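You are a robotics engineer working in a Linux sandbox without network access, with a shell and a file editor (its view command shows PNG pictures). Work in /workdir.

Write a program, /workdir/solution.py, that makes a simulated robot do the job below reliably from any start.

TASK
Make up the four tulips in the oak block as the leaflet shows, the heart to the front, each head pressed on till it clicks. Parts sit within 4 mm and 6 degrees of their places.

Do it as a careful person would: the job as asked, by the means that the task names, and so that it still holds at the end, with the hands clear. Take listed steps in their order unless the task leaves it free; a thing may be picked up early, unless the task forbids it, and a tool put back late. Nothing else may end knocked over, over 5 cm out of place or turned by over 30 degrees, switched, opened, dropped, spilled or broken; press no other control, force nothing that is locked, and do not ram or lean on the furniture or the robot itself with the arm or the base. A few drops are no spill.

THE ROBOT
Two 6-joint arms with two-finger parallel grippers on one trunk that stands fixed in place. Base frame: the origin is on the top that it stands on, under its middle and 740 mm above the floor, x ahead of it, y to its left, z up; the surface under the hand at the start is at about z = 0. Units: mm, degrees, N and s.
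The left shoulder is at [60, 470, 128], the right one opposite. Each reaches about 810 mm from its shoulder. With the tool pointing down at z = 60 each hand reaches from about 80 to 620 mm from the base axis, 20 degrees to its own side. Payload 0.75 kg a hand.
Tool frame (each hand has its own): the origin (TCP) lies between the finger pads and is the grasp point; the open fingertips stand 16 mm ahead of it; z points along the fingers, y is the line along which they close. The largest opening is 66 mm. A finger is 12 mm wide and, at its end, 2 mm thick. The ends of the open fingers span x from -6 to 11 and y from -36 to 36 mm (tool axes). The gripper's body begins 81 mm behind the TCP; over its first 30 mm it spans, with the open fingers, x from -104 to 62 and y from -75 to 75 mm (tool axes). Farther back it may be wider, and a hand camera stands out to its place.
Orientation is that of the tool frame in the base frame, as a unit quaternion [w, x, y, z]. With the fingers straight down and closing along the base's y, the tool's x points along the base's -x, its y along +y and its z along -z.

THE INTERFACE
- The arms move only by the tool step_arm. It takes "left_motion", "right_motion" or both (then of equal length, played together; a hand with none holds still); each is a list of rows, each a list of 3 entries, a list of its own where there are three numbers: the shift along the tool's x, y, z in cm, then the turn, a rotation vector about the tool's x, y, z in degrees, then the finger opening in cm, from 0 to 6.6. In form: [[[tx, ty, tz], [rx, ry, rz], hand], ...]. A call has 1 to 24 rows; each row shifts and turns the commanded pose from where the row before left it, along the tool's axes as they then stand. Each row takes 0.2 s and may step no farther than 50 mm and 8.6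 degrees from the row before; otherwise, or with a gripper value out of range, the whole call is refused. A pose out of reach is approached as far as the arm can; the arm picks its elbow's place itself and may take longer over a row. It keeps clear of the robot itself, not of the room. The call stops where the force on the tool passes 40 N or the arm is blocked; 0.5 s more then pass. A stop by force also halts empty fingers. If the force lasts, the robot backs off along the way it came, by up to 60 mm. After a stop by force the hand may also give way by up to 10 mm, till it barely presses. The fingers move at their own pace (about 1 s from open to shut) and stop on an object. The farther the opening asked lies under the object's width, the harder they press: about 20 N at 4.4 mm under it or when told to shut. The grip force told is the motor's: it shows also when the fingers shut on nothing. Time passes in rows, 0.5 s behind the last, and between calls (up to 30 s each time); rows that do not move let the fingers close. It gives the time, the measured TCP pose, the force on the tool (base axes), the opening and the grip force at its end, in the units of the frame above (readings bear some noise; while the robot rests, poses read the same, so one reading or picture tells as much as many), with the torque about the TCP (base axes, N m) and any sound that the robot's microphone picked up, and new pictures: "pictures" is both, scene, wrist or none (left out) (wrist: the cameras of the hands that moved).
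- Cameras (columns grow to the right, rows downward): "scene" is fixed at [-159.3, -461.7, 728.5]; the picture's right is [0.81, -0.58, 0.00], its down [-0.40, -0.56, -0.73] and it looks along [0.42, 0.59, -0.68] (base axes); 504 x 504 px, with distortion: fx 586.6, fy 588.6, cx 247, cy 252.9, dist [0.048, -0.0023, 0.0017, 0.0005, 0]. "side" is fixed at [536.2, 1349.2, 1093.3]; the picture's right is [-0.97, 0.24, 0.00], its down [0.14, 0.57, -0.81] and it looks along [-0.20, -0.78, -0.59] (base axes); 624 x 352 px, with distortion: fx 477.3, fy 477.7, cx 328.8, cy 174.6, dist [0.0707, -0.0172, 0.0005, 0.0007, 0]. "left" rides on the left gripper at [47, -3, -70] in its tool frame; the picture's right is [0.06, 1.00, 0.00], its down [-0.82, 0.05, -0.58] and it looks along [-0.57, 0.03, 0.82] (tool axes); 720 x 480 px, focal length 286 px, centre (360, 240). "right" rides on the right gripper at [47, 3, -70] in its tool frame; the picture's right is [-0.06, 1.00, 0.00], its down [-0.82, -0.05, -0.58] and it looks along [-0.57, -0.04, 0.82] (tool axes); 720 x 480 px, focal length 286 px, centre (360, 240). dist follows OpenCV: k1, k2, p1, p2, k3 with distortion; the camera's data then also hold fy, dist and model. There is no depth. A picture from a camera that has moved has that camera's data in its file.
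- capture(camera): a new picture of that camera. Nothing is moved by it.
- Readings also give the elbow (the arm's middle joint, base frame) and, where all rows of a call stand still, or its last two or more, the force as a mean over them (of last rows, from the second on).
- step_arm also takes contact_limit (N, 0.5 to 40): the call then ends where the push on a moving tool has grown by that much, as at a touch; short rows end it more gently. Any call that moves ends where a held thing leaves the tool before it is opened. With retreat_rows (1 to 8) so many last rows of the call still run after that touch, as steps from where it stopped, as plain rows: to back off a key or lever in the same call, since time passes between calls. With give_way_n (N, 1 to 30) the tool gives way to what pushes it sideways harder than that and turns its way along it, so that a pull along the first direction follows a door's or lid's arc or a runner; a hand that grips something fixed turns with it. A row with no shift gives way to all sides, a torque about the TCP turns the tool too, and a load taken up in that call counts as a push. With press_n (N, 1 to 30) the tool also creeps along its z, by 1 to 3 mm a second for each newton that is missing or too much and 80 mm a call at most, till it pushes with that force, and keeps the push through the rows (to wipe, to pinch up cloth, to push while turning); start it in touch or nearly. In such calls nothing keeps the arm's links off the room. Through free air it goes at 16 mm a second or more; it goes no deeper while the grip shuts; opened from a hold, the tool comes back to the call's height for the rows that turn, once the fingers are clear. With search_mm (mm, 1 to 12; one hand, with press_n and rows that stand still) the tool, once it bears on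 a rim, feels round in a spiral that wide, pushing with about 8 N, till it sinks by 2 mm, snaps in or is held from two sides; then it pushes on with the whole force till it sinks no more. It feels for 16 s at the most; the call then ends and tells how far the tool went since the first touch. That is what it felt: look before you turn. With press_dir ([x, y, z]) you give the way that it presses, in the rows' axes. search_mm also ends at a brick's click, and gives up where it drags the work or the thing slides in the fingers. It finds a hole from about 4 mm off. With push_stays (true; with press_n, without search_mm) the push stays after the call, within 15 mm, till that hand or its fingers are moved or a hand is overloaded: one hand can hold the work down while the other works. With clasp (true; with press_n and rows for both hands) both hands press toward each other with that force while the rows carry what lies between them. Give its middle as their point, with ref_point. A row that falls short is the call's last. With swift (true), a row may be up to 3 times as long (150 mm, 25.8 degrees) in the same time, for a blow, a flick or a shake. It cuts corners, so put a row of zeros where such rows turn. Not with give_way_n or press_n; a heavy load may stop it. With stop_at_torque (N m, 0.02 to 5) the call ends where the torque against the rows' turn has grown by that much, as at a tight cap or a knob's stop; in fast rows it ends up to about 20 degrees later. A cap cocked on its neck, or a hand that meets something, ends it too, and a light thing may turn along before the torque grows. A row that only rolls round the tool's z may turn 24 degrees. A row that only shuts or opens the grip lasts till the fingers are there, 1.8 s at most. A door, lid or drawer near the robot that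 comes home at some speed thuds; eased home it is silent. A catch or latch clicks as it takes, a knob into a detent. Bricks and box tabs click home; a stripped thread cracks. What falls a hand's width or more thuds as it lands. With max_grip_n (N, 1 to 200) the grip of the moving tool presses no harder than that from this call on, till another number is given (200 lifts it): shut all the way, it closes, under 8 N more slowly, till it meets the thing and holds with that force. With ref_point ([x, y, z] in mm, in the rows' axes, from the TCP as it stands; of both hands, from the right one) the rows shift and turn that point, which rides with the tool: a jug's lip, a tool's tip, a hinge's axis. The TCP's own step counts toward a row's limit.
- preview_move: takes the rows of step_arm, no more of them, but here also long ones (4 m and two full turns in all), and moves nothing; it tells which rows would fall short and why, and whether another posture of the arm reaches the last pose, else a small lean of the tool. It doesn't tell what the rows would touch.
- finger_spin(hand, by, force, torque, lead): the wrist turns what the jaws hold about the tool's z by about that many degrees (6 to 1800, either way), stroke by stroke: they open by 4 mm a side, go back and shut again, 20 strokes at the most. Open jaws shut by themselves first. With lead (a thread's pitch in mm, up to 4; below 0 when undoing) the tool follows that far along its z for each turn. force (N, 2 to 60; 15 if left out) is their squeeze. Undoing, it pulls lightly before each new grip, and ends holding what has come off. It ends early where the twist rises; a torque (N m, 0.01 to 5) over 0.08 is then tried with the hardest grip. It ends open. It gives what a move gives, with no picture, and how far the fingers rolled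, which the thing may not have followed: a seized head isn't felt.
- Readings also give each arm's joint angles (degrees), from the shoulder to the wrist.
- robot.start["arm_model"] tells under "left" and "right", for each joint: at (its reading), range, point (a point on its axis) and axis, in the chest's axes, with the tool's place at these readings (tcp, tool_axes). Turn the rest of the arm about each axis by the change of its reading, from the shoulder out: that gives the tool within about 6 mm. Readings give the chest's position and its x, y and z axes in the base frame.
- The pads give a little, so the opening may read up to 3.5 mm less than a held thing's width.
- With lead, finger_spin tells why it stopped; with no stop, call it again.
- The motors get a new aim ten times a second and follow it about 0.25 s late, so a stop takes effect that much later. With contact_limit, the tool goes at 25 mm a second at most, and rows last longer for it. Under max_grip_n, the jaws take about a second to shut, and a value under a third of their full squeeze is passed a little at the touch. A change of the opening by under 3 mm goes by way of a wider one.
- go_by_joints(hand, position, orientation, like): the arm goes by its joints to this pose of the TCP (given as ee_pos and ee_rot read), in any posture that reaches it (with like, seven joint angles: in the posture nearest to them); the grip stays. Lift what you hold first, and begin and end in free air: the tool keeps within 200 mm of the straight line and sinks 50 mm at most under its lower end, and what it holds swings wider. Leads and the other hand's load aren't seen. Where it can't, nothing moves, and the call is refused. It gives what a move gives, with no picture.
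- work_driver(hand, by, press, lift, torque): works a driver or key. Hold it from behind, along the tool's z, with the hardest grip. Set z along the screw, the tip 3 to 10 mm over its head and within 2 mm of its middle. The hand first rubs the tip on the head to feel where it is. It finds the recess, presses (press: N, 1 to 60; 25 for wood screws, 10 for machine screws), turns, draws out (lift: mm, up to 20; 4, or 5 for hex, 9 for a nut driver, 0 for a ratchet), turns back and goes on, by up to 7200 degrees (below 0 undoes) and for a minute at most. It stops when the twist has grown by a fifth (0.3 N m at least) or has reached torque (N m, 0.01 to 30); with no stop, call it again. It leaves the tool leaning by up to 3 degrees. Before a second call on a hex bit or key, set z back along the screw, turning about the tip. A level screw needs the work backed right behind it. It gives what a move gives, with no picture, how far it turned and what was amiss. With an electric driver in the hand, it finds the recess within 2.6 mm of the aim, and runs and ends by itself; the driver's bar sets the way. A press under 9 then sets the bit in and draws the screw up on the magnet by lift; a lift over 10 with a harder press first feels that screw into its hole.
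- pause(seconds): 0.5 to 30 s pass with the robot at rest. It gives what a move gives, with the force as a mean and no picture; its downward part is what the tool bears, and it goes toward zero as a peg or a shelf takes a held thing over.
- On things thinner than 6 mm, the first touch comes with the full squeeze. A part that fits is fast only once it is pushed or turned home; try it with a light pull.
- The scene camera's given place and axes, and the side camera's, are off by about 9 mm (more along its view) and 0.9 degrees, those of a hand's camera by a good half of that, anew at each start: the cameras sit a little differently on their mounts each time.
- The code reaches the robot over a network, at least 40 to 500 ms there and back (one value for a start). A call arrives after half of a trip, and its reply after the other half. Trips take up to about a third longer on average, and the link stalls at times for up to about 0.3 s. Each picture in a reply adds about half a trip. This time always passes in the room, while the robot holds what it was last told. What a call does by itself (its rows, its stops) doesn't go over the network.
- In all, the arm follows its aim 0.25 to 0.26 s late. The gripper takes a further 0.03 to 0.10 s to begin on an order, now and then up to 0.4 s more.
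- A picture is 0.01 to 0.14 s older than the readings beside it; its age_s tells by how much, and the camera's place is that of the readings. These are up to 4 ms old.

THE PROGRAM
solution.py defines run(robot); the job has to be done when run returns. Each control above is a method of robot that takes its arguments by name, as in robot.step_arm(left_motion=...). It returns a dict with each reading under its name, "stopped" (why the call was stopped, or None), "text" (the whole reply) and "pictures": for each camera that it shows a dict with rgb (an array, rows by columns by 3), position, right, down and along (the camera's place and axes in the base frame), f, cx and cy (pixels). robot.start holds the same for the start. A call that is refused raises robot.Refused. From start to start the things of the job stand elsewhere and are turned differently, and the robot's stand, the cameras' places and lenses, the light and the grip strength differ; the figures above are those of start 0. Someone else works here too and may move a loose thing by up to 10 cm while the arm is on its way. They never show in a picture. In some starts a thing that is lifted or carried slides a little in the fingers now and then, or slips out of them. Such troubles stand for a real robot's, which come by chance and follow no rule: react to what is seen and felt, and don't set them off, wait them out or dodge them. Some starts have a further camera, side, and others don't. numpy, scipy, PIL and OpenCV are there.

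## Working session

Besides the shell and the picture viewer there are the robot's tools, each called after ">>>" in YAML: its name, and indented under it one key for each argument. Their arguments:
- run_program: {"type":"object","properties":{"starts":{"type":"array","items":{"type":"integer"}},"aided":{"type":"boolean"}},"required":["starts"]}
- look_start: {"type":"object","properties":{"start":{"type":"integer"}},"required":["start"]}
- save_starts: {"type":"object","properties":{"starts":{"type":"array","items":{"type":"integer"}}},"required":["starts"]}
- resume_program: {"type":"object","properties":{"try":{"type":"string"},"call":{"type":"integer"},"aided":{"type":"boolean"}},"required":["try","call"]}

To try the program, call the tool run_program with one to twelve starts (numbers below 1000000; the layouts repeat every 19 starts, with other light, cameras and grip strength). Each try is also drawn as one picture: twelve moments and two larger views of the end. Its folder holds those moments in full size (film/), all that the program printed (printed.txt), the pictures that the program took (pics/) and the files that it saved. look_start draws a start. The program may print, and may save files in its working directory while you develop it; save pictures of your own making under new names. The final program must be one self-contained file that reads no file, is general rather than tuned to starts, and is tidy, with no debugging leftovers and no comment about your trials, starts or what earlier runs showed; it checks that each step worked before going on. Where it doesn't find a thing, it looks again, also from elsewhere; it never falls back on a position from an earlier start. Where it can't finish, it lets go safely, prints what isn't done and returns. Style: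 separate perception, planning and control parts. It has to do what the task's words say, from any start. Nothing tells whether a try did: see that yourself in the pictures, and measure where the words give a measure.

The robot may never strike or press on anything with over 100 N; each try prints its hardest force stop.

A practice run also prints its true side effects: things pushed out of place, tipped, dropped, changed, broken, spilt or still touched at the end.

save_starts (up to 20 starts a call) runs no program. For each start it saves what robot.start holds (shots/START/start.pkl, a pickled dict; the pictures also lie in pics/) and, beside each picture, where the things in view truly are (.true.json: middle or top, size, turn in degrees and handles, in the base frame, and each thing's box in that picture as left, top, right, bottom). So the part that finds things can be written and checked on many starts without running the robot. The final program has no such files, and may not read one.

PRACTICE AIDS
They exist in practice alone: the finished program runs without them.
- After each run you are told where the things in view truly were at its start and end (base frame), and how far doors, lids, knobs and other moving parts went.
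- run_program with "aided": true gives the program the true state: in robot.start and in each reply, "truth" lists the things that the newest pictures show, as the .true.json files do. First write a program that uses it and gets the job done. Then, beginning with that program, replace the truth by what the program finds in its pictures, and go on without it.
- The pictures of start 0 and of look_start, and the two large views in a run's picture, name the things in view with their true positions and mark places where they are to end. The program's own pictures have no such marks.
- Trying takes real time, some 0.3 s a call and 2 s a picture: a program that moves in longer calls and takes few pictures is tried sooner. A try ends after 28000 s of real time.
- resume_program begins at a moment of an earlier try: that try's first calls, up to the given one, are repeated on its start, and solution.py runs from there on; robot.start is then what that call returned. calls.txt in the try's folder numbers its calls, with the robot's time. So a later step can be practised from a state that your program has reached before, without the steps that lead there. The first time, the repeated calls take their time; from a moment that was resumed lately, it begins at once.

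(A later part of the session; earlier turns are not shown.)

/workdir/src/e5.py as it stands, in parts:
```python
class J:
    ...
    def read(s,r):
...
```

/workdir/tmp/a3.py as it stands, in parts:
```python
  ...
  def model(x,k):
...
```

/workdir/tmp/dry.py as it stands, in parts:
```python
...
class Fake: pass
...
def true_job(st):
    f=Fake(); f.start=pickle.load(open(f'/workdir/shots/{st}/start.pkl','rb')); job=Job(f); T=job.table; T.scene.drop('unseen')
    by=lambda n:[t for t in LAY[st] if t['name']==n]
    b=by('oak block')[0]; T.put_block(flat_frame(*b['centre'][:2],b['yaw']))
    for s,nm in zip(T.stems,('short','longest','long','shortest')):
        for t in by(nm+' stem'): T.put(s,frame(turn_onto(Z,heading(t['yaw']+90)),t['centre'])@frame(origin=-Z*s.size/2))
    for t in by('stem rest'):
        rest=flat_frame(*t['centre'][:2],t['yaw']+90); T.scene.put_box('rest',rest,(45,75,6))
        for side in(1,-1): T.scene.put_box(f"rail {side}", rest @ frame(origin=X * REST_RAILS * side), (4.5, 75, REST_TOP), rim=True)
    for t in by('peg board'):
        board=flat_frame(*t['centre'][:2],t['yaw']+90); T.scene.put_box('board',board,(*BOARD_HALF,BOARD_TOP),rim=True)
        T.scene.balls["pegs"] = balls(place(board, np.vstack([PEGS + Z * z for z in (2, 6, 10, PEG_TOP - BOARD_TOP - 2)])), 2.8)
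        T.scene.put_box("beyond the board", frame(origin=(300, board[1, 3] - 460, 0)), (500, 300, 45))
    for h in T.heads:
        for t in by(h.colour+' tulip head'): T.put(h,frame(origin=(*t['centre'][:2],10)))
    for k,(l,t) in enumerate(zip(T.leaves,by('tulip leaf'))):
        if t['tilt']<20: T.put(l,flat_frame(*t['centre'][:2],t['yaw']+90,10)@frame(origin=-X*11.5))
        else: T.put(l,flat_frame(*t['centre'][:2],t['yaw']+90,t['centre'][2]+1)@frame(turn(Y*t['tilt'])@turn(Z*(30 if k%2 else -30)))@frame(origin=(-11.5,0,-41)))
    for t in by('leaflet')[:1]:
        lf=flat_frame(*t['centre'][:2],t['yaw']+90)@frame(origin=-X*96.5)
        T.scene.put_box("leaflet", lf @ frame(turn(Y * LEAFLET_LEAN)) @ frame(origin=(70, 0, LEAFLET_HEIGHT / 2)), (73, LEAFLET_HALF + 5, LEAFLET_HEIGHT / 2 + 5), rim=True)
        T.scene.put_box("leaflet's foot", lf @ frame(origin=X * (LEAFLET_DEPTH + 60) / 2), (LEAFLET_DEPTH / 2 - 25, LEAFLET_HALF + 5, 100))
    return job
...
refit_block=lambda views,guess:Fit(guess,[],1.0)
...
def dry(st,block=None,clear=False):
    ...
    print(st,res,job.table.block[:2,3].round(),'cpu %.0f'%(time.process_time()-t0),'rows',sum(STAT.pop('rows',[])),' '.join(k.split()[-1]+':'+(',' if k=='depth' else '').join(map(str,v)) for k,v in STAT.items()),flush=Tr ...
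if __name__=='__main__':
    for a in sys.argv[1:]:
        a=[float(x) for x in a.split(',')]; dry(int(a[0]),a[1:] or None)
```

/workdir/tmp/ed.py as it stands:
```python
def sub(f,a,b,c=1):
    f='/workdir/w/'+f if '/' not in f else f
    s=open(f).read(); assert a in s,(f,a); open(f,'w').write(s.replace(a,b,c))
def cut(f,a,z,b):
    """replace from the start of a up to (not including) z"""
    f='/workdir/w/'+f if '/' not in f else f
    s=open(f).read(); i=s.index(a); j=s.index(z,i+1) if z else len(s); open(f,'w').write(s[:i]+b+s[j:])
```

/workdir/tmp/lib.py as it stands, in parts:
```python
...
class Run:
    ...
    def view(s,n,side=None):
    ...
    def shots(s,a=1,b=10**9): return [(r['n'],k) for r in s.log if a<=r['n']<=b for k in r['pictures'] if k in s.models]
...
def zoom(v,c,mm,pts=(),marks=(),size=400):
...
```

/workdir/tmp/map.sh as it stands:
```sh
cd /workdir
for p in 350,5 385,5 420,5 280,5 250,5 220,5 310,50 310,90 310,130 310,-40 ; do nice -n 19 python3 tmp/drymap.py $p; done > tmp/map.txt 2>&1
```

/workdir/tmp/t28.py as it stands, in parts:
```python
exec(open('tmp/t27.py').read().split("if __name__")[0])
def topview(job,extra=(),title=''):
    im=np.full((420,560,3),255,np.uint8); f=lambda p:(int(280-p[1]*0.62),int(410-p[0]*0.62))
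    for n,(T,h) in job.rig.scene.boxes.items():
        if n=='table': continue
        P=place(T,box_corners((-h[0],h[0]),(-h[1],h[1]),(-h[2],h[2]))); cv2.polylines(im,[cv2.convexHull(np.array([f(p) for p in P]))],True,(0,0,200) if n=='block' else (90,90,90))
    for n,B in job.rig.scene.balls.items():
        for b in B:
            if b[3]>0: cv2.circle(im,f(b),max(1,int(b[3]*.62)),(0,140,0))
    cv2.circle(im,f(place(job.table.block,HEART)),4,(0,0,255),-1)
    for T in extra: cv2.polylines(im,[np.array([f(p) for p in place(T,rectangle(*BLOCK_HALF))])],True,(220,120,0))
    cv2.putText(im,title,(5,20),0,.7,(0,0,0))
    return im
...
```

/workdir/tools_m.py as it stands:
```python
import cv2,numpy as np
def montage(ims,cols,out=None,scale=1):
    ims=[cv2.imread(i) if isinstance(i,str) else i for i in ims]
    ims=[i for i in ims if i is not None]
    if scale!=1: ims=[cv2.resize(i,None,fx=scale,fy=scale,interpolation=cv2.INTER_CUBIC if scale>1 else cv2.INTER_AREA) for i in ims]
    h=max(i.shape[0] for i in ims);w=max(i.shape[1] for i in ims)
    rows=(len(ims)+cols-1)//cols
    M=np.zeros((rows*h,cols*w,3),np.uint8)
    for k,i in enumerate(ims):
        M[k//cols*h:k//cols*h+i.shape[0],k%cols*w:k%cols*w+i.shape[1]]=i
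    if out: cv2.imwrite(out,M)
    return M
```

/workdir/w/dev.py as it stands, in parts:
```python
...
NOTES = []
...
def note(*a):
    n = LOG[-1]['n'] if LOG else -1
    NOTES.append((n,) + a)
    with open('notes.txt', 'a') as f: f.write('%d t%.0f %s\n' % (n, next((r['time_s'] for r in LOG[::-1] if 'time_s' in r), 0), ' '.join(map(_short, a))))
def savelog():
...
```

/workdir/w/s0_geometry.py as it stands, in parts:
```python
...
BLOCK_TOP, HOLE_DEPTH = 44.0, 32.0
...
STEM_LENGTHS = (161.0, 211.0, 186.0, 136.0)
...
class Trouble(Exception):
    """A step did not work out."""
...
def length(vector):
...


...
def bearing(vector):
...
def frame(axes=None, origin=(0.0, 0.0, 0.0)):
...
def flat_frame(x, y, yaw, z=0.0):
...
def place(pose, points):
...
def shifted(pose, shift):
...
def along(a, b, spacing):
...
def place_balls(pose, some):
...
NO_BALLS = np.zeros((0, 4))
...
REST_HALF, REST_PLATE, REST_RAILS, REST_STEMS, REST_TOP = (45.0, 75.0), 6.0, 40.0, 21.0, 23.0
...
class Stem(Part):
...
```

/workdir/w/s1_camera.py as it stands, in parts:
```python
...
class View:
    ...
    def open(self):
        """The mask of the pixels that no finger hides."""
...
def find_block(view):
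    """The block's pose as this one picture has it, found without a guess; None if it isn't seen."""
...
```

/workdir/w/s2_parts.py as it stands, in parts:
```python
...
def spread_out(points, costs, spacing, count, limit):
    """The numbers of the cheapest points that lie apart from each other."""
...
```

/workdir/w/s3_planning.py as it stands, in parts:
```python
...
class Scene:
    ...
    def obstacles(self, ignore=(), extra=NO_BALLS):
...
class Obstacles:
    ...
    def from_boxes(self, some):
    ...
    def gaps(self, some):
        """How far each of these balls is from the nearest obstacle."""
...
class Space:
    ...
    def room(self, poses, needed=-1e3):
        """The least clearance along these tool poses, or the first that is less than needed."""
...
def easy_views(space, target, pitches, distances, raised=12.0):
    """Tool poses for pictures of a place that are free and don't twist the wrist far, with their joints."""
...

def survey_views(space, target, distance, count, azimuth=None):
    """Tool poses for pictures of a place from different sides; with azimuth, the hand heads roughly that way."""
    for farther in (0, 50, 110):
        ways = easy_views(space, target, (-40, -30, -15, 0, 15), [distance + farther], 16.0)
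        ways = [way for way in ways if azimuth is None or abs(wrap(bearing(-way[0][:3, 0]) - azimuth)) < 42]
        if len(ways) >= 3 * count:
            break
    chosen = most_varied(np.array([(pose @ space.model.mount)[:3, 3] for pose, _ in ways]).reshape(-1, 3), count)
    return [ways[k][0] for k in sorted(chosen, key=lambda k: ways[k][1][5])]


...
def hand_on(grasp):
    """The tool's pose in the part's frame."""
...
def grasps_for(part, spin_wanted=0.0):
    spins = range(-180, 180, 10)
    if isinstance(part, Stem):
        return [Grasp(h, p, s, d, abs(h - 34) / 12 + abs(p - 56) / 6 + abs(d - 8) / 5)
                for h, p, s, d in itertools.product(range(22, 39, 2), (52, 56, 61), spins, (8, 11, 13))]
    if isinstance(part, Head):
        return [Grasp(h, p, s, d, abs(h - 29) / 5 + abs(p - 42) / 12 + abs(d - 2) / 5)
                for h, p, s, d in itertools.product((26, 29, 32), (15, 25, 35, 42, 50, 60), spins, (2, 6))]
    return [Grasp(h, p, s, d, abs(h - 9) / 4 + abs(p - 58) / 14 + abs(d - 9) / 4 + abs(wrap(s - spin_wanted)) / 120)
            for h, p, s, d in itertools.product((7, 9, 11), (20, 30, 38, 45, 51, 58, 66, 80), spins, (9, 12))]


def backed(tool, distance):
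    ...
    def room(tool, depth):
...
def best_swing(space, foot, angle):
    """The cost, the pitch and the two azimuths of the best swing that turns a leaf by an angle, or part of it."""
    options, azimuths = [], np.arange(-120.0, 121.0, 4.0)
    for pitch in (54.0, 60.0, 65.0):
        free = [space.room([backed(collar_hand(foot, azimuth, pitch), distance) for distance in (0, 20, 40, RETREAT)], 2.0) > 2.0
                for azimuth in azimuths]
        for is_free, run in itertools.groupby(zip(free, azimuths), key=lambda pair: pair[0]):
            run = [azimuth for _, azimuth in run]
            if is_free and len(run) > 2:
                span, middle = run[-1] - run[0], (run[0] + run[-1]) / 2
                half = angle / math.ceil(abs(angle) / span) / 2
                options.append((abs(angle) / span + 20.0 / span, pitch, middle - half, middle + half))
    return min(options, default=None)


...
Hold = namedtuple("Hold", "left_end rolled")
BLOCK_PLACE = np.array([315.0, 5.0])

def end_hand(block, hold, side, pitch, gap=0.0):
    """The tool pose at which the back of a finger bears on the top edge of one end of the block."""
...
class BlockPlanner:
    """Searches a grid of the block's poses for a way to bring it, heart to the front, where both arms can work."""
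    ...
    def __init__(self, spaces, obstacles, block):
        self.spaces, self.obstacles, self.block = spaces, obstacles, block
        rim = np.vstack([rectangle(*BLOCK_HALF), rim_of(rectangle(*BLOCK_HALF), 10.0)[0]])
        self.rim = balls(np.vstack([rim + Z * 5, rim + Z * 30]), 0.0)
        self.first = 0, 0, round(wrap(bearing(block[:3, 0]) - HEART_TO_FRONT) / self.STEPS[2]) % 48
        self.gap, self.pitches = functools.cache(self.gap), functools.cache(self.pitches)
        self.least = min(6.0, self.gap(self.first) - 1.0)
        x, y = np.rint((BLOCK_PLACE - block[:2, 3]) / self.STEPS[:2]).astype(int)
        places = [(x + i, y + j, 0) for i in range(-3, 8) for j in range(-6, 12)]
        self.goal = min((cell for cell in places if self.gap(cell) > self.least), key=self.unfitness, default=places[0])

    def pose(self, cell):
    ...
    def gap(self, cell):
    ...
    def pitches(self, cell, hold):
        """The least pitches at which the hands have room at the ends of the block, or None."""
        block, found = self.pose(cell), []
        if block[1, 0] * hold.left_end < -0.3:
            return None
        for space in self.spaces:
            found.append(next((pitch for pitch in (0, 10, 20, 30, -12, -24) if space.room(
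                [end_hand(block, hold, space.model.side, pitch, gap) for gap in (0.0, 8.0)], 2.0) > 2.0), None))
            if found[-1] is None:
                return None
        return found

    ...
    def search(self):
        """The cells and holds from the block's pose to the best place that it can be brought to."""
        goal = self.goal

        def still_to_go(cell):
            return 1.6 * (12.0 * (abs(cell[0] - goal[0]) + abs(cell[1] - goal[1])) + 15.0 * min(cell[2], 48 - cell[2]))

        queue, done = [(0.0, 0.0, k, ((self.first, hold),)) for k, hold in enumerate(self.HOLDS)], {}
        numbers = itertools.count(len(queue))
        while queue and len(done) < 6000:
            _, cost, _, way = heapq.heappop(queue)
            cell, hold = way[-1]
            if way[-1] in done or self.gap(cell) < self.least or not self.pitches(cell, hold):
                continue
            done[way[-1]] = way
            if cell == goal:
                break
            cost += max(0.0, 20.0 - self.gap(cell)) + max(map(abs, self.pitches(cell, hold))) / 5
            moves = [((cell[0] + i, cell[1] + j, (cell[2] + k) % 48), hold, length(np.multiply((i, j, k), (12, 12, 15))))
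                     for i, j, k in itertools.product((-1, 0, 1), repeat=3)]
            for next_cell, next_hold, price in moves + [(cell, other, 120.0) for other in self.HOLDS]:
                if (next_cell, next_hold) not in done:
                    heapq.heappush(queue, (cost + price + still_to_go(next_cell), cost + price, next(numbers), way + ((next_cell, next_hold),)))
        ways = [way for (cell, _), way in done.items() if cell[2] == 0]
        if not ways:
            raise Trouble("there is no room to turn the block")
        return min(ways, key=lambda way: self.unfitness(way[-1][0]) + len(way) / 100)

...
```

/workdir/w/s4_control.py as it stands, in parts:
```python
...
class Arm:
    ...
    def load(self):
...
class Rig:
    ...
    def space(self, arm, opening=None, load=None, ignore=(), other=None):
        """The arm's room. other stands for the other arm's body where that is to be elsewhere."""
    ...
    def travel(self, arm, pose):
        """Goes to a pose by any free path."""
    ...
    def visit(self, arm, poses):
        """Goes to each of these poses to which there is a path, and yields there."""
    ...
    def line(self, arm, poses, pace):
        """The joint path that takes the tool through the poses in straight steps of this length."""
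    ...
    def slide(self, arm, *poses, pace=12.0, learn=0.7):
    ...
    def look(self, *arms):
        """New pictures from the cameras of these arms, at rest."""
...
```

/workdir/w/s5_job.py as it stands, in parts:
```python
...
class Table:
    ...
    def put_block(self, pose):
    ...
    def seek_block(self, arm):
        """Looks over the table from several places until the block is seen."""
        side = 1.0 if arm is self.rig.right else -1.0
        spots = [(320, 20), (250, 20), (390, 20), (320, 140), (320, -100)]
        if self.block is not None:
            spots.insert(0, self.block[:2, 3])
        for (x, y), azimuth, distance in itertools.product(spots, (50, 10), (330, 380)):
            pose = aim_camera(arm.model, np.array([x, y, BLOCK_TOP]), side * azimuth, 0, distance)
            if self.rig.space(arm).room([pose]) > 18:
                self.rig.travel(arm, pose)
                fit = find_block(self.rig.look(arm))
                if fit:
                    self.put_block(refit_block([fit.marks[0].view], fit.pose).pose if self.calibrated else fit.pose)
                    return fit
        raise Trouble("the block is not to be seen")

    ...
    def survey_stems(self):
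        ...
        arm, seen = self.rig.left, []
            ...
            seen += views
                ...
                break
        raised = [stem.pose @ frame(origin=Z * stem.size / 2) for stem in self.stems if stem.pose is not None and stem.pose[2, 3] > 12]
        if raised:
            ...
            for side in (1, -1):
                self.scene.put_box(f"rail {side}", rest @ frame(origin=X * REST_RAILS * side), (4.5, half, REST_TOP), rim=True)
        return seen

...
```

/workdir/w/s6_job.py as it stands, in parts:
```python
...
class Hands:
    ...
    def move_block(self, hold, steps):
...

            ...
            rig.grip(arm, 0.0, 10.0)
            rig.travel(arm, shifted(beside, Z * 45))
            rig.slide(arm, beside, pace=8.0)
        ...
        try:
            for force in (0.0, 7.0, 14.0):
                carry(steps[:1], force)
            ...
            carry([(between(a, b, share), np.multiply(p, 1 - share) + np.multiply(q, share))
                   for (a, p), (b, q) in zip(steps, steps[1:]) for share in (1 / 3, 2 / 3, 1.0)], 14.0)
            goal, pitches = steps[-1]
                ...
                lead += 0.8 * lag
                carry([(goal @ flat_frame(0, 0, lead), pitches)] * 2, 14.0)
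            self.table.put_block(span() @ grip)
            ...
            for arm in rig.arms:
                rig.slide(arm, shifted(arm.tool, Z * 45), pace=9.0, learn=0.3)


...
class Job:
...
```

View /workdir/tmp/a.png

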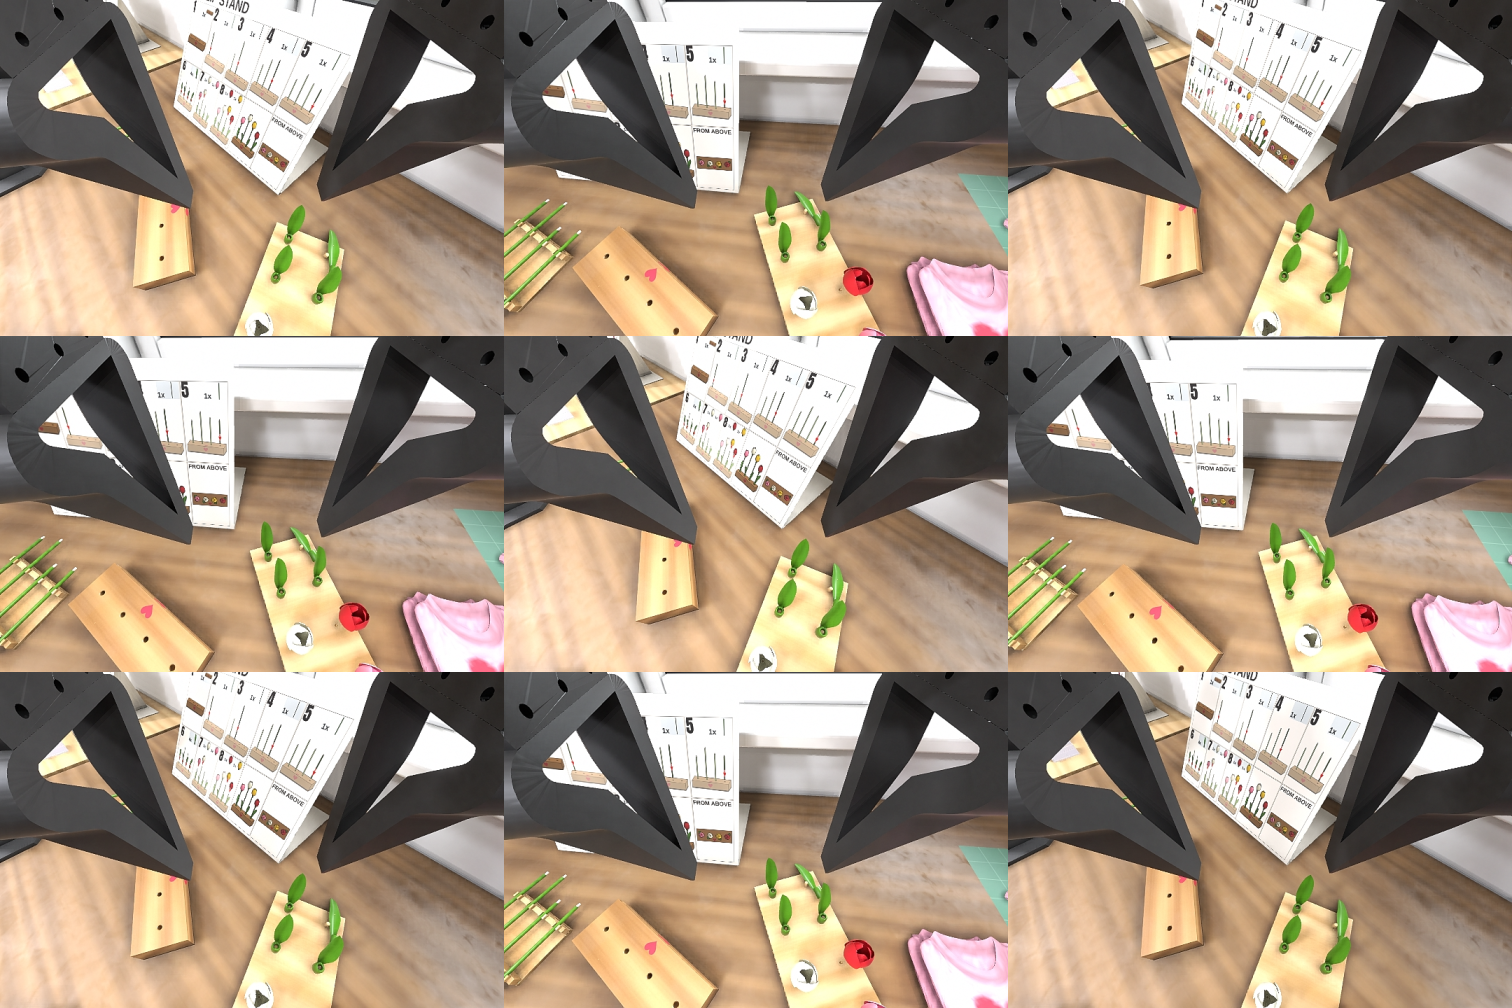

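```bash
cd /workdir; tail -n +23 tmp/map.txt | grep -v SETBACK; for s in 2 5 12; do grep "^[0-9]* t[0-9]* \(block\|truth\|stroke\|squeezed\|lag\|SETB\)" runs/018_start$s/notes.txt | sed 's/z\[0. 0. 1.\] //'| cut -c1-200; done
```

```text
2 FAILED leaf 3: there is no room to turn the leaf 3 [220.   5.] cpu 77 rows 5723 watch:33333333 depth:17,8,17,0,0,0,115,54 arm:llllrrrr Stem:4444 Leaf:55556666666
2 ok [310.  50.] cpu 106 rows 9204 watch:133333333333 depth:17,8,17,0,0,0,0,18,0,0,0,0 arm:llllrrrrrrrr Stem:4444 Leaf:336655663566 Head:3444
77 t235 block T[354.2  12.4   0. ] x[ 0.33 -0.94  0.  ] 19.38 28.41 5.09
77 t235 truth 77 oak block [358.00, 13.00, 22.00] yaw -71.00 tilt 0 [0.00, 44.00]
77 t235 stroke [-1, None] 4 [T[318.2   0.4   0. ] x[ 0. -1.  0.], [0, 0]]
90 t275 squeezed T[-1.9 -0.7  0. ] x[-1.   -0.01  0.  ] [-10.   20.3  10.8] [-12.  -28.7   2.1] [317.31 125.54  43.29] [393.65 -95.72  44.49]
91 t278 lag -3.07 T[324.8  -4.3   0. ] x[ 0.05 -1.    0.  ] [-4.9 19.5  4.9] [ 14.  -10.6   1.2] [321.13 114.86  43.56] [ 332.33 -119.68   45.  ]
92 t279 lag -1.90 T[323.4  -4.3   0. ] x[ 0.03 -1.    0.  ] [-8.2 23.4 -3.5] [  9.5 -15.8   5. ] [322.22 115.06  43.77] [ 328.67 -120.17   45.01]
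93 t281 lag -1.08 T[323.7  -4.3   0. ] x[ 0.02 -1.    0.  ] [-7.2 21.8 -1.4] [ 11.9 -11.6   6.6] [324.21 115.06  43.72] [ 327.3  -120.22   44.97]
94 t282 lag 0.41 T[323.4  -4.    0. ] x[-0.01 -1.    0.  ] [-5.9 22.  -1.8] [  7.5 -16.2   4.3] [326.98 115.25  43.92] [ 323.97 -119.94   44.98]
101 t303 block T[323.8  -3.    0. ] x[-0.01 -1.    0.  ] 0.29 10.09 4.59
101 t303 truth 101 oak block [329.00, -3.00, 22.00] yaw -91.00 tilt 0 [0.00, 44.00]
74 t211 block T[362.3  64.    0. ] x[-0.23 -0.97  0.  ] 13.56 67.67 11.01
74 t211 truth 74 oak block [363.00, 60.00, 22.00] yaw -105.00 tilt 0 [0.00, 44.00]
74 t211 stroke [-1, None] 5 [T[314.3  16.    0. ] x[ 0. -1.  0.], [0, 0]]
88 t250 squeezed T[-0.8  0.5  0. ] x[-1.  0.  0.] [ 6.1 13.3 -1.9] [ 2.8 -6.4  6.2] [393.25 178.97  43.34] [338.02 -50.84  43.19]
89 t253 lag 1.03 T[321.9  19.8   0. ] x[-0.02 -1.    0.  ] [ 1.3 23.1  4.8] [ 8.2 -7.2 -2.7] [327.14 138.91  43.09] [323.05 -97.7   43.19]
90 t254 lag 1.05 T[321.7  19.6   0. ] x[-0.02 -1.    0.  ] [12.  11.2  6.4] [  0.3 -16.1  -1.8] [327.02 138.6   43.14] [322.86 -97.73  43.3 ]
91 t256 lag 0.76 T[320.8  19.1   0. ] x[-0.01 -1.    0.  ] [ 4.7 19.7 -2.1] [ -2.1 -17.3   1.4] [325.53 138.23  43.09] [322.55 -98.19  43.38]
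100 t279 block T[320.9  17.4   0. ] x[-0.01 -1.    0.  ] 0.62 13.07 12.93
100 t279 truth 100 oak block [320.00, 16.00, 22.00] yaw -92.00 tilt 0 [0.00, 44.00]
103 t296 block T[304.8   6.1   0. ] x[-0.17 -0.98  0.  ] 9.94 7.26 1.68
103 t296 truth 103 oak block [309.00, 5.00, 22.00] yaw -100.00 tilt 0 [0.00, 44.00]
103 t296 stroke [-1, None] 2 [T[316.8   6.1   0. ] x[ 0. -1.  0.], [0, 0]]
114 t329 squeezed T[-0.5  0.2  0. ] x[-1.  0.  0.] [-5.6 27.7  4.8] [ -2.8 -15.5  -1.7] [327.81 122.88  42.61] [ 287.5  -110.5    42.41]
115 t330 lag 1.61 T[319.4   6.6   0. ] x[-0.03 -1.    0.  ] [ 8.4 12.3 -2.2] [-14.5 -34.5   2.1] [325.32 125.28  42.8 ] [ 319.24 -111.04   42.72]
116 t332 lag 1.04 T[320.    6.8   0. ] x[-0.02 -1.    0.  ] [ 8.  14.6  5.4] [ -7.1 -25.3  -3.2] [324.72 125.78  42.88] [ 321.01 -111.03   42.73]
117 t333 lag 0.57 T[320.5   7.    0. ] x[-0.01 -1.    0.  ] [ 8.2 13.4  1.6] [ -6.6 -23.5  -3.4] [324.25 126.17  42.96] [ 322.45 -110.88   43.07]
124 t351 block T[321.    6.6   0. ] x[-0.01 -1.    0.  ] 0.73 4.52 4.50
124 t351 truth 124 oak block [325.00, 5.00, 22.00] yaw -91.00 tilt 0 [0.00, 44.00]
```

```bash
cd /workdir; pkill -f map.sh; pkill -f drymap; python3 - <<'E'
exec(open('/workdir/tmp/ed.py').read())
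sub('dev.py','''    NOTES.append((n,) + a)
''','''    NOTES.append((n,) + tuple(tuple(x) if hasattr(x, '_fields') else x for x in a))
''')
cut('s5_job.py','        side = 1.0 if arm is self.rig.right','        raise Trouble("the block is not','''        spots = [(320, 20), (250, 20), (390, 20), (320, 140), (320, -100)]
        if self.block is not None:
            spots.insert(0, self.block[:2, 3])
        for x, y in spots:
            for _ in self.rig.visit(arm, overhead_views(self.rig.space(arm), np.array([x, y, BLOCK_TOP]), 3)):
                fit = find_block(self.rig.look(arm))
                if fit:
                    self.put_block(refit_block([fit.marks[0].view], fit.pose).pose if self.calibrated else fit.pose)
                    return fit
''')
sub('s3_planning.py','''def survey_views(''','''def overhead_views(space, target, count):
    """Tool poses for wide pictures of a place from as high above it as can be, with the hand turned differently."""
    ways = easy_views(space, target, (-15, 0, 15, 30), (270, 310, 350))
    eyes = np.array([(pose @ space.model.mount)[:3, 3] - target for pose, _ in ways]).reshape(-1, 3)
    sides = np.array([pose[:3, 1] for pose, _ in ways]).reshape(-1, 3)
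    return [ways[k][0] for k in spread_out(sides, 0.4 * length(eyes[:, :2]) - eyes[:, 2], 0.6, count, 0.0)]


def survey_views(''')
sub('s3_planning.py','BLOCK_PLACE = np.array([315.0, 5.0])','BLOCK_PLACE = np.array([352.0, 5.0])')
sub('s3_planning.py','''            found.append(next((pitch for pitch in (0, 10, 20, 30, -12, -24) if space.room(
                [end_hand(block, hold, space.model.side, pitch, gap) for gap in (0.0, 8.0)], 2.0) > 2.0), None))
''','''            tools = ((pitch, *(end_hand(block, hold, space.model.side, pitch, gap) for gap in (0.0, 8.0)))
                     for pitch in (0, 10, 20, 30, -12, -24, 40))
            found.append(next((pitch for pitch, on, off in tools if space.room([backed(off, 32), off, on], 2.0) > 2.0), None))
''')
sub('s3_planning.py','for i in range(-3, 8) for j in range(-6, 12)]','for i in range(-4, 8) for j in range(-6, 12)]')
sub('s6_job.py','rig.travel(arm, shifted(beside, Z * 45))','rig.travel(arm, backed(beside, 32))')
sub('s6_job.py','''                rig.slide(arm, shifted(arm.tool, Z * 45), pace=9.0, learn=0.3)''','''                rig.slide(arm, backed(arm.tool, 32), pace=9.0, learn=0.3)''')
sub('s6_job.py','(0.0, 7.0, 14.0)','(0.0, 6.0, 11.0)')
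sub('s6_job.py','1.0)], 14.0)','1.0)], 11.0)')
sub('s6_job.py','pitches)] * 2, 14.0)','pitches)] * 2, 11.0)')
E
cat > tmp/t27.py <<'E'
exec(open('/workdir/tmp/dry.py').read().split("if __name__")[0])
for st in map(int,sys.argv[1:]) if sys.argv[1:] else range(19):
    job=true_job(st); rig=job.rig; T=job.table; t0=time.process_time()
    P=BlockPlanner([rig.space(a,0.0,ignore=['block'],other=NO_BALLS) for a in rig.arms],rig.scene.obstacles(['block','table']),T.block)
    try: way=P.search()
    except Trouble as e: print(st,e,time.process_time()-t0); continue
    G=[(h,[c for c,_ in g]) for h,g in itertools.groupby(way,key=lambda s:s[1])]
    print(st,T.block[:2,3],round(bearing(T.block[:3,0])),'gap %.0f'%P.gap(P.first),'->',P.pose(way[-1][0])[:2,3],'goal',way[-1][0]==P.goal,'gap %.0f min %.0f'%(P.gap(way[-1][0]),min(P.gap(c) for c,_ in way)),[(tuple(h),len(c),sorted({p for x in c for p in P.pitches(x,h)})) for h,c in G],'%.1fs'%(time.process_time()-t0),flush=True)
E
cat > tmp/t31.py <<'E'
exec(open('/workdir/tmp/dry.py').read().split("if __name__")[0])
f=Fake(); f.start=pickle.load(open(f'/workdir/shots/0/start.pkl','rb')); job=Job(f)
for arm in job.rig.arms:
  for spot in [(320, 20), (250, 20), (390, 20), (320, 140), (320, -100)]:
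    print(arm.side,spot,[((p@arm.model.mount)[:3,3].round(),round(bearing(-p[:3,0]))) for p in overhead_views(job.rig.space(arm,other=NO_BALLS),np.array([*spot,44.]),3)])
E
python3 tmp/t31.py | sed 's/array//g'; timeout 550 python3 tmp/t27.py
```

```text
left (320, 20) [(([304.,  20., 354.]), -180), (([328.,  34., 354.]), 60), (([198., 122., 356.]), -40)]
left (250, 20) [(([232.,  20., 394.]), -180), (([259.,  36., 394.]), 60), (([261.,  83., 347.]), -100)]
left (390, 20) [(([376.,  20., 314.]), -180), (([418., 176., 356.]), -100), (([268., 122., 356.]), -40)]
left (320, 140) [(([302., 140., 394.]), -180), (([306., 128., 394.]), -140), (([329., 156., 394.]), 60)]
left (320, -100) [(([250.,  22., 320.]), -60), (([361., 131., 304.]), -100), (([150., -38., 245.]), -20)]
right (320, 20) [(([327.,   8., 314.]), -60), (([ 348., -136.,  356.]), 100), (([ 241., -118.,  356.]), 60)]
right (250, 20) [(([258.,   6., 354.]), -60), (([236.,  20., 314.]), -180), (([ 278., -136.,  356.]), 100)]
right (390, 20) [(([268., -82., 356.]), 40), (([ 362., -136.,  356.]), 80), (([156.,  20., 304.]), 0)]
right (320, 140) [(([279., -91., 304.]), 80), (([182.,  24., 245.]), 40)]
right (320, -100) [(([ 302., -100.,  394.]), -180), (([ 329., -116.,  394.]), -60), (([ 247., -100.,  386.]), 0)]
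0 [258.  71.] 62 gap 50 -> [330.  35.] goal True gap 16 min 16 [((1, 'right'), 10, [0, 10, 20]), ((-1, None), 12, [0, 10, 20])] 6.3s
1 [325.   7.] -174 gap 44 -> [349.   7.] goal True gap 34 min 22 [((-1, 'right'), 12, [-24, 0, 10, 20])] 1.7s
2 [358.  13.] -71 gap 45 -> [346.   1.] goal True gap 39 min 32 [((-1, None), 4, [0])] 0.2s
3 [382.  86.] 114 gap 20 -> [370.  38.] goal False gap 18 min 13 [((1, None), 10, [0, 10, 20, 30]), ((-1, None), 13, [0, 10, 20])] 42.4s
4 [290.  61.] -81 gap 59 -> [350.  25.] goal False gap 25 min 25 [((-1, None), 6, [0])] 36.6s
5 [363.  60.] -105 gap 67 -> [351.   0.] goal True gap 19 min 19 [((-1, None), 6, [0])] 0.2s
6 [311.  37.] 25 gap 70 -> [347.   1.] goal True gap 25 min 19 [((1, None), 4, [0, 10, 20]), ((-1, None), 13, [0, 10, 20])] 4.7s
7 [332. 139.] 1 gap 42 -> [236.   7.] goal False gap 14 min 14 [((1, 'right'), 3, [-24, 0]), ((-1, None), 17, [0, 10, 20, 30, 40])] 54.6s
8 [273. -43.] 13 gap 53 -> [381.   5.] goal True gap 15 min 6 [((-1, 'left'), 17, [0, 10, 40])] 0.5s
9 [399.  71.] -104 gap 22 -> [327.  35.] goal True gap 16 min 13 [((-1, None), 7, [0, 20, 40])] 0.3s
10 [286. 116.] -124 gap 18 -> [310.  92.] goal True gap 15 min 15 [((-1, None), 6, [0])] 0.2s
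11 [312.  71.] -178 gap 36 -> [432.  59.] goal True gap 16 min 8 [((-1, 'right'), 19, [0, 10, 20])] 1.3s
12 [309.   5.] -100 gap 75 -> [357.   5.] goal True gap 60 min 60 [((-1, None), 5, [0])] 0.2s
13 [269. -37.] -168 gap 71 -> [353.  -1.] goal True gap 59 min 34 [((-1, None), 11, [-12, 0])] 0.2s
14 [295.  50.] 138 gap 24 -> [355.  26.] goal True gap 16 min 10 [((1, None), 7, [0, 10, 20]), ((-1, None), 13, [-12, 0, 10, 20, 30])] 6.5s
15 [248.  70.] -50 gap 32 -> [380.  22.] goal True gap 16 min 7 [((-1, None), 12, [-24, -12, 0])] 0.4s
16 [302. -81.] -4 gap 56 -> [350.   3.] goal True gap 32 min 19 [((-1, None), 12, [0])] 0.2s
17 [293. 120.] 52 gap 45 -> [317.  60.] goal True gap 15 min 15 [((1, None), 8, [-12, 0]), ((-1, None), 13, [0, 10, 20, 30])] 2.2s
18 [287. 112.] 173 gap 68 -> [371. 100.] goal False gap 13 min 10 [((-1, 'right'), 14, [-12, 0, 10, 20]), ((-1, None), 2, [0, 20, 30])] 59.2s
```

```bash
cd /workdir; python3 - <<'E'
exec(open('/workdir/tmp/ed.py').read())
sub('s3_planning.py','''    options, azimuths = [], np.arange(-120.0, 121.0, 4.0)
    for pitch in (54.0, 60.0, 65.0):''','''    options, azimuths = [], np.arange(-88.0, 272.0, 4.0)
    for pitch in (48.0, 54.0, 60.0, 65.0):''')
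sub('s3_planning.py','''        self.goal = min((cell for cell in places if self.gap(cell) > self.least), key=self.unfitness, default=places[0])
''','''        self.goal = next((cell for cell in sorted(places, key=self.unfitness) if self.gap(cell) > self.least
                          and any(self.pitches(cell, hold) for hold in self.HOLDS)), places[0])
''')
sub('s3_planning.py','len(done) < 6000','len(done) < 4000')
E
(python3 tmp/dry.py 7 10 11 3 > tmp/d1.txt 2>&1 &  python3 tmp/dry.py 17 18 8 15 > tmp/d2.txt 2>&1; wait); cat tmp/d1.txt tmp/d2.txt | uniq -c | cut -c5-220
```

```text
  6     SETBACK insert_stem (0,) there is no room to grasp the 161 mm stem
  1 7 FAILED stem 1: there is no room to grasp the 161 mm stem [236.  31.] cpu 79 rows 341 
  6     SETBACK insert_stem (0,) there is no room to grasp the 161 mm stem
  1 10 FAILED stem 1: there is no room to grasp the 161 mm stem [310.  92.] cpu 5 rows 159 
  6     SETBACK insert_stem (0,) there is no room to grasp the 161 mm stem
  1 11 FAILED stem 1: there is no room to grasp the 161 mm stem [432.  59.] cpu 7 rows 186 
  6     SETBACK insert_stem (0,) there is no room to grasp the 161 mm stem
  1 3 FAILED stem 1: there is no room to grasp the 161 mm stem [370.  38.] cpu 14 rows 334 
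  6     SETBACK insert_stem (0,) there is no room to grasp the 161 mm stem
  1 17 FAILED stem 1: there is no room to grasp the 161 mm stem [317.  60.] cpu 8 rows 328 
  6     SETBACK insert_stem (0,) there is no room to grasp the 161 mm stem
  1 18 FAILED stem 1: there is no room to grasp the 161 mm stem [359. 112.] cpu 10 rows 172 
  6     SETBACK insert_stem (0,) there is no room to grasp the 161 mm stem
  1 8 FAILED stem 1: there is no room to grasp the 161 mm stem [381.   5.] cpu 7 rows 176 
  6     SETBACK insert_stem (0,) there is no room to grasp the 161 mm stem
  1 15 FAILED stem 1: there is no room to grasp the 161 mm stem [380.  22.] cpu 6 rows 166 
```

```bash
cd /workdir; cat > tmp/t32.py <<'E'
exec(open('/workdir/tmp/dry.py').read().split("if __name__")[0])
src=open('tmp/t28.py').read(); exec(src[src.index('def topview'):src.index("if __name__=='__main__':\n    ims")])
ims=[]
for st in map(int,sys.argv[1:]):
    job=true_job(st); rig=job.rig; T=job.table; im=topview(job,title=str(st)); f=lambda p:(int(280-p[1]*0.62),int(410-p[0]*0.62))
    P=BlockPlanner([rig.space(a,0.0,ignore=['block'],other=NO_BALLS) for a in rig.arms],rig.scene.obstacles(['block','table']),T.block)
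    G=[]
    for k,s in enumerate(T.stems):
        sp=rig.space(rig.left,20.,NO_BALLS,['block']+[q.name for q in T.stems[:k]],NO_BALLS); g=[]
        for gr in grasps_for(s):
            tool=s.pose@hand_on(gr)
            if tool[2,2]<-.45 and abs(tool[2,1])<.5 and gr.height in(22,26,30,34,38) and sp.room([tool],.5)>.5: b=place_balls(tool,sp.hand.balls); g.append(b[b[:,2]<60])
        G.append(g)
    print(st,[len(g) for g in G])
    for x in range(190,480,12):
        for y in range(-80,180,12):
            B=flat_frame(x,y,-90); gap=P.obstacles.gaps(place_balls(B,P.rim)).min()
            if gap<6: continue
            ob=Obstacles([(B,np.array([110,40,44.]))],NO_BALLS)
            ok=all(any(ob.from_boxes(b).min()>2 for b in g) for g in G)
            hold=all(any(sp.room([end_hand(B,Hold(-1,None),sp.model.side,p,8.)],2.)>2 for p in(0,10,20,30,-12,-24,40)) for sp in P.spaces)
            cv2.circle(im,f((x,y)),3,((0,160,0) if hold else (0,200,220)) if ok else (0,0,255),-1)
    for x in(250,350,450): cv2.putText(im,str(x),(5,f((x,0))[1]),0,.4,(0,0,0))
    ims.append(im[60:,40:-40])
montage(ims,3,'tmp/a.png',1.0)
E
time python3 tmp/t32.py 7 10 11 3 17 18 8 15 0
```

```text
7 [0, 217, 88, 49]
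10 [0, 218, 83, 36]
11 [0, 214, 78, 36]
3 [0, 213, 82, 48]
17 [0, 210, 81, 36]
18 [0, 215, 82, 36]
8 [0, 215, 84, 36]
15 [0, 220, 93, 24]
0 [0, 212, 85, 36]
real	0m19.558s
user	0m19.174s
sys	0m0.556s
```

View /workdir/tmp/a.png

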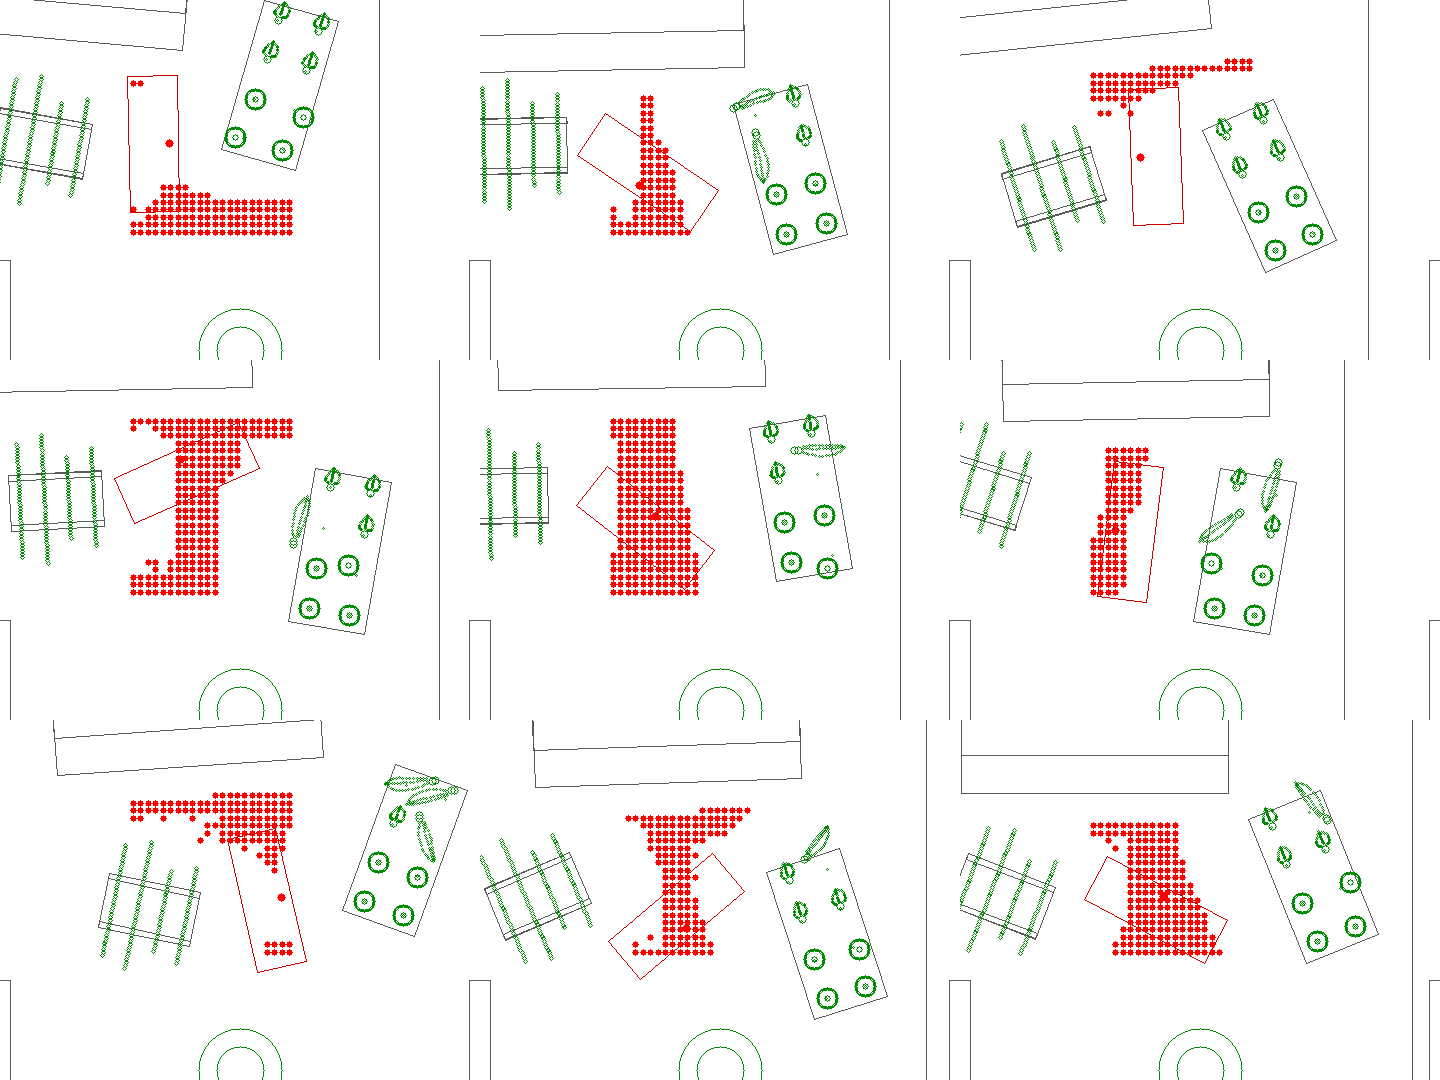

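```bash
cd /workdir; cat > tmp/t33.py <<'E'
exec(open('/workdir/tmp/lib.py').read())
R=Run('015_start2'); P=dict([n for n in R.notes if n[1]=='parts'][0][2]); S=[Stem(s) for s in STEM_LENGTHS]
mid=np.mean([P[s.name]@frame(origin=Z*s.shoulder/2) for s in S],0); rest=flat_frame(*mid[:2,3],bearing(mid[:3,2]),mid[2,3]-21)
ag=[n[0] for n in R.notes if n[1]=='again'][:3]; print([n[2:] for n in R.notes if n[1]=='grasp'][:4])
ims=[]
pts=np.vstack([along(a,b,1.5) for x in(-44.5,-35.5) for z in(23,) for a,b in [((x,-75,z),(x,75,z))]]+[along((x,y,6),(x,y,23),1.5) for x in(-44.5,-35.5) for y in(-75,75)])
for n in ag+[n for n,k in R.shots(40,62) if k=='left'][-3:]:
    v=R.view(n,'left'); ims.append(zoom(v,place(rest,(-40,-45,21)),45,[place(rest,pts)],size=480))
montage(ims,3,'tmp/a.png',1.0)
E
python3 tmp/t33.py | cut -c1-600
```

```text
[('161 mm stem', [22, 61, -160, 13, 3.6666666666666665], np.float64(-1.4477484800117115)), ('211 mm stem', [38, 56, -160, 8, 0.5], np.float64(3.431220682526889))]
```

View /workdir/tmp/a.png

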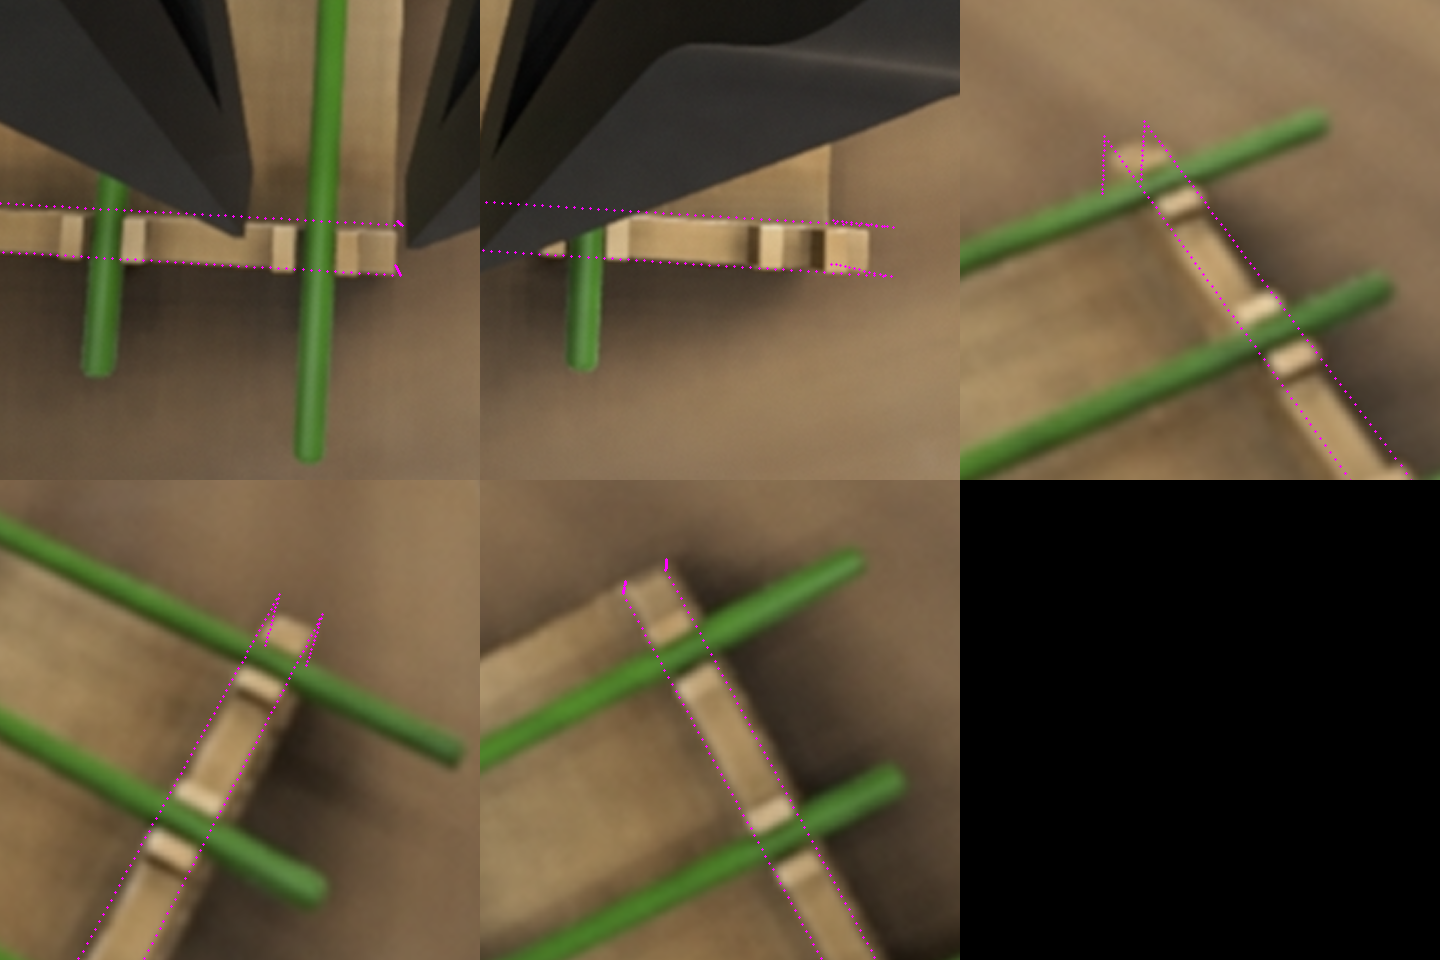

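```bash
cd /workdir; python3 - <<'E'
exec(open('/workdir/tmp/ed.py').read())
sub('s5_job.py','raised = [stem.pose @ frame(origin=Z * stem.size / 2)','raised = [stem.pose @ frame(origin=Z * stem.shoulder / 2)')
sub('s5_job.py','(4.5, half, REST_TOP)','(4.0, half, REST_TOP)')
sub('/workdir/tmp/dry.py','(4.5, 75, REST_TOP)','(4.0, 75, REST_TOP)')
sub('s3_planning.py','range(22, 39, 2)','range(20, 39, 2)')
sub('/workdir/tmp/t32.py','in(22,26,30,34,38)','in(20,22,26,30,34,38)')
sub('/workdir/tmp/t32.py','ims.append(im[60:,40:-40])','ims.append(im[90:340,110:-130])')
sub('/workdir/tmp/t32.py',"montage(ims,3,'tmp/a.png',1.0)","montage(ims,4,'tmp/a.png',1.0)")
sub('/workdir/tmp/t32.py',"(5,f((x,0))[1]),0,.4,(0,0,0))","(112,f((x,0))[1]),0,.4,(0,0,0))\n    cv2.putText(im,str(st),(400,110),0,.6,(0,0,0)); cv2.line(im,f((150,0)),f((500,0)),(200,200,200))")
E
time python3 tmp/t32.py 7 10 11 3 17 18 8 15 0 9 14 5
```

```text
7 [3, 267, 149, 63]
10 [3, 265, 138, 39]
11 [5, 263, 133, 42]
3 [1, 265, 136, 55]
17 [3, 260, 138, 36]
18 [3, 269, 134, 42]
8 [4, 268, 146, 36]
15 [4, 268, 149, 36]
0 [3, 263, 140, 36]
9 [2, 263, 129, 42]
14 [1, 260, 125, 49]
5 [4, 272, 150, 36]
real	0m28.841s
user	0m28.373s
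sys	0m0.636s
```

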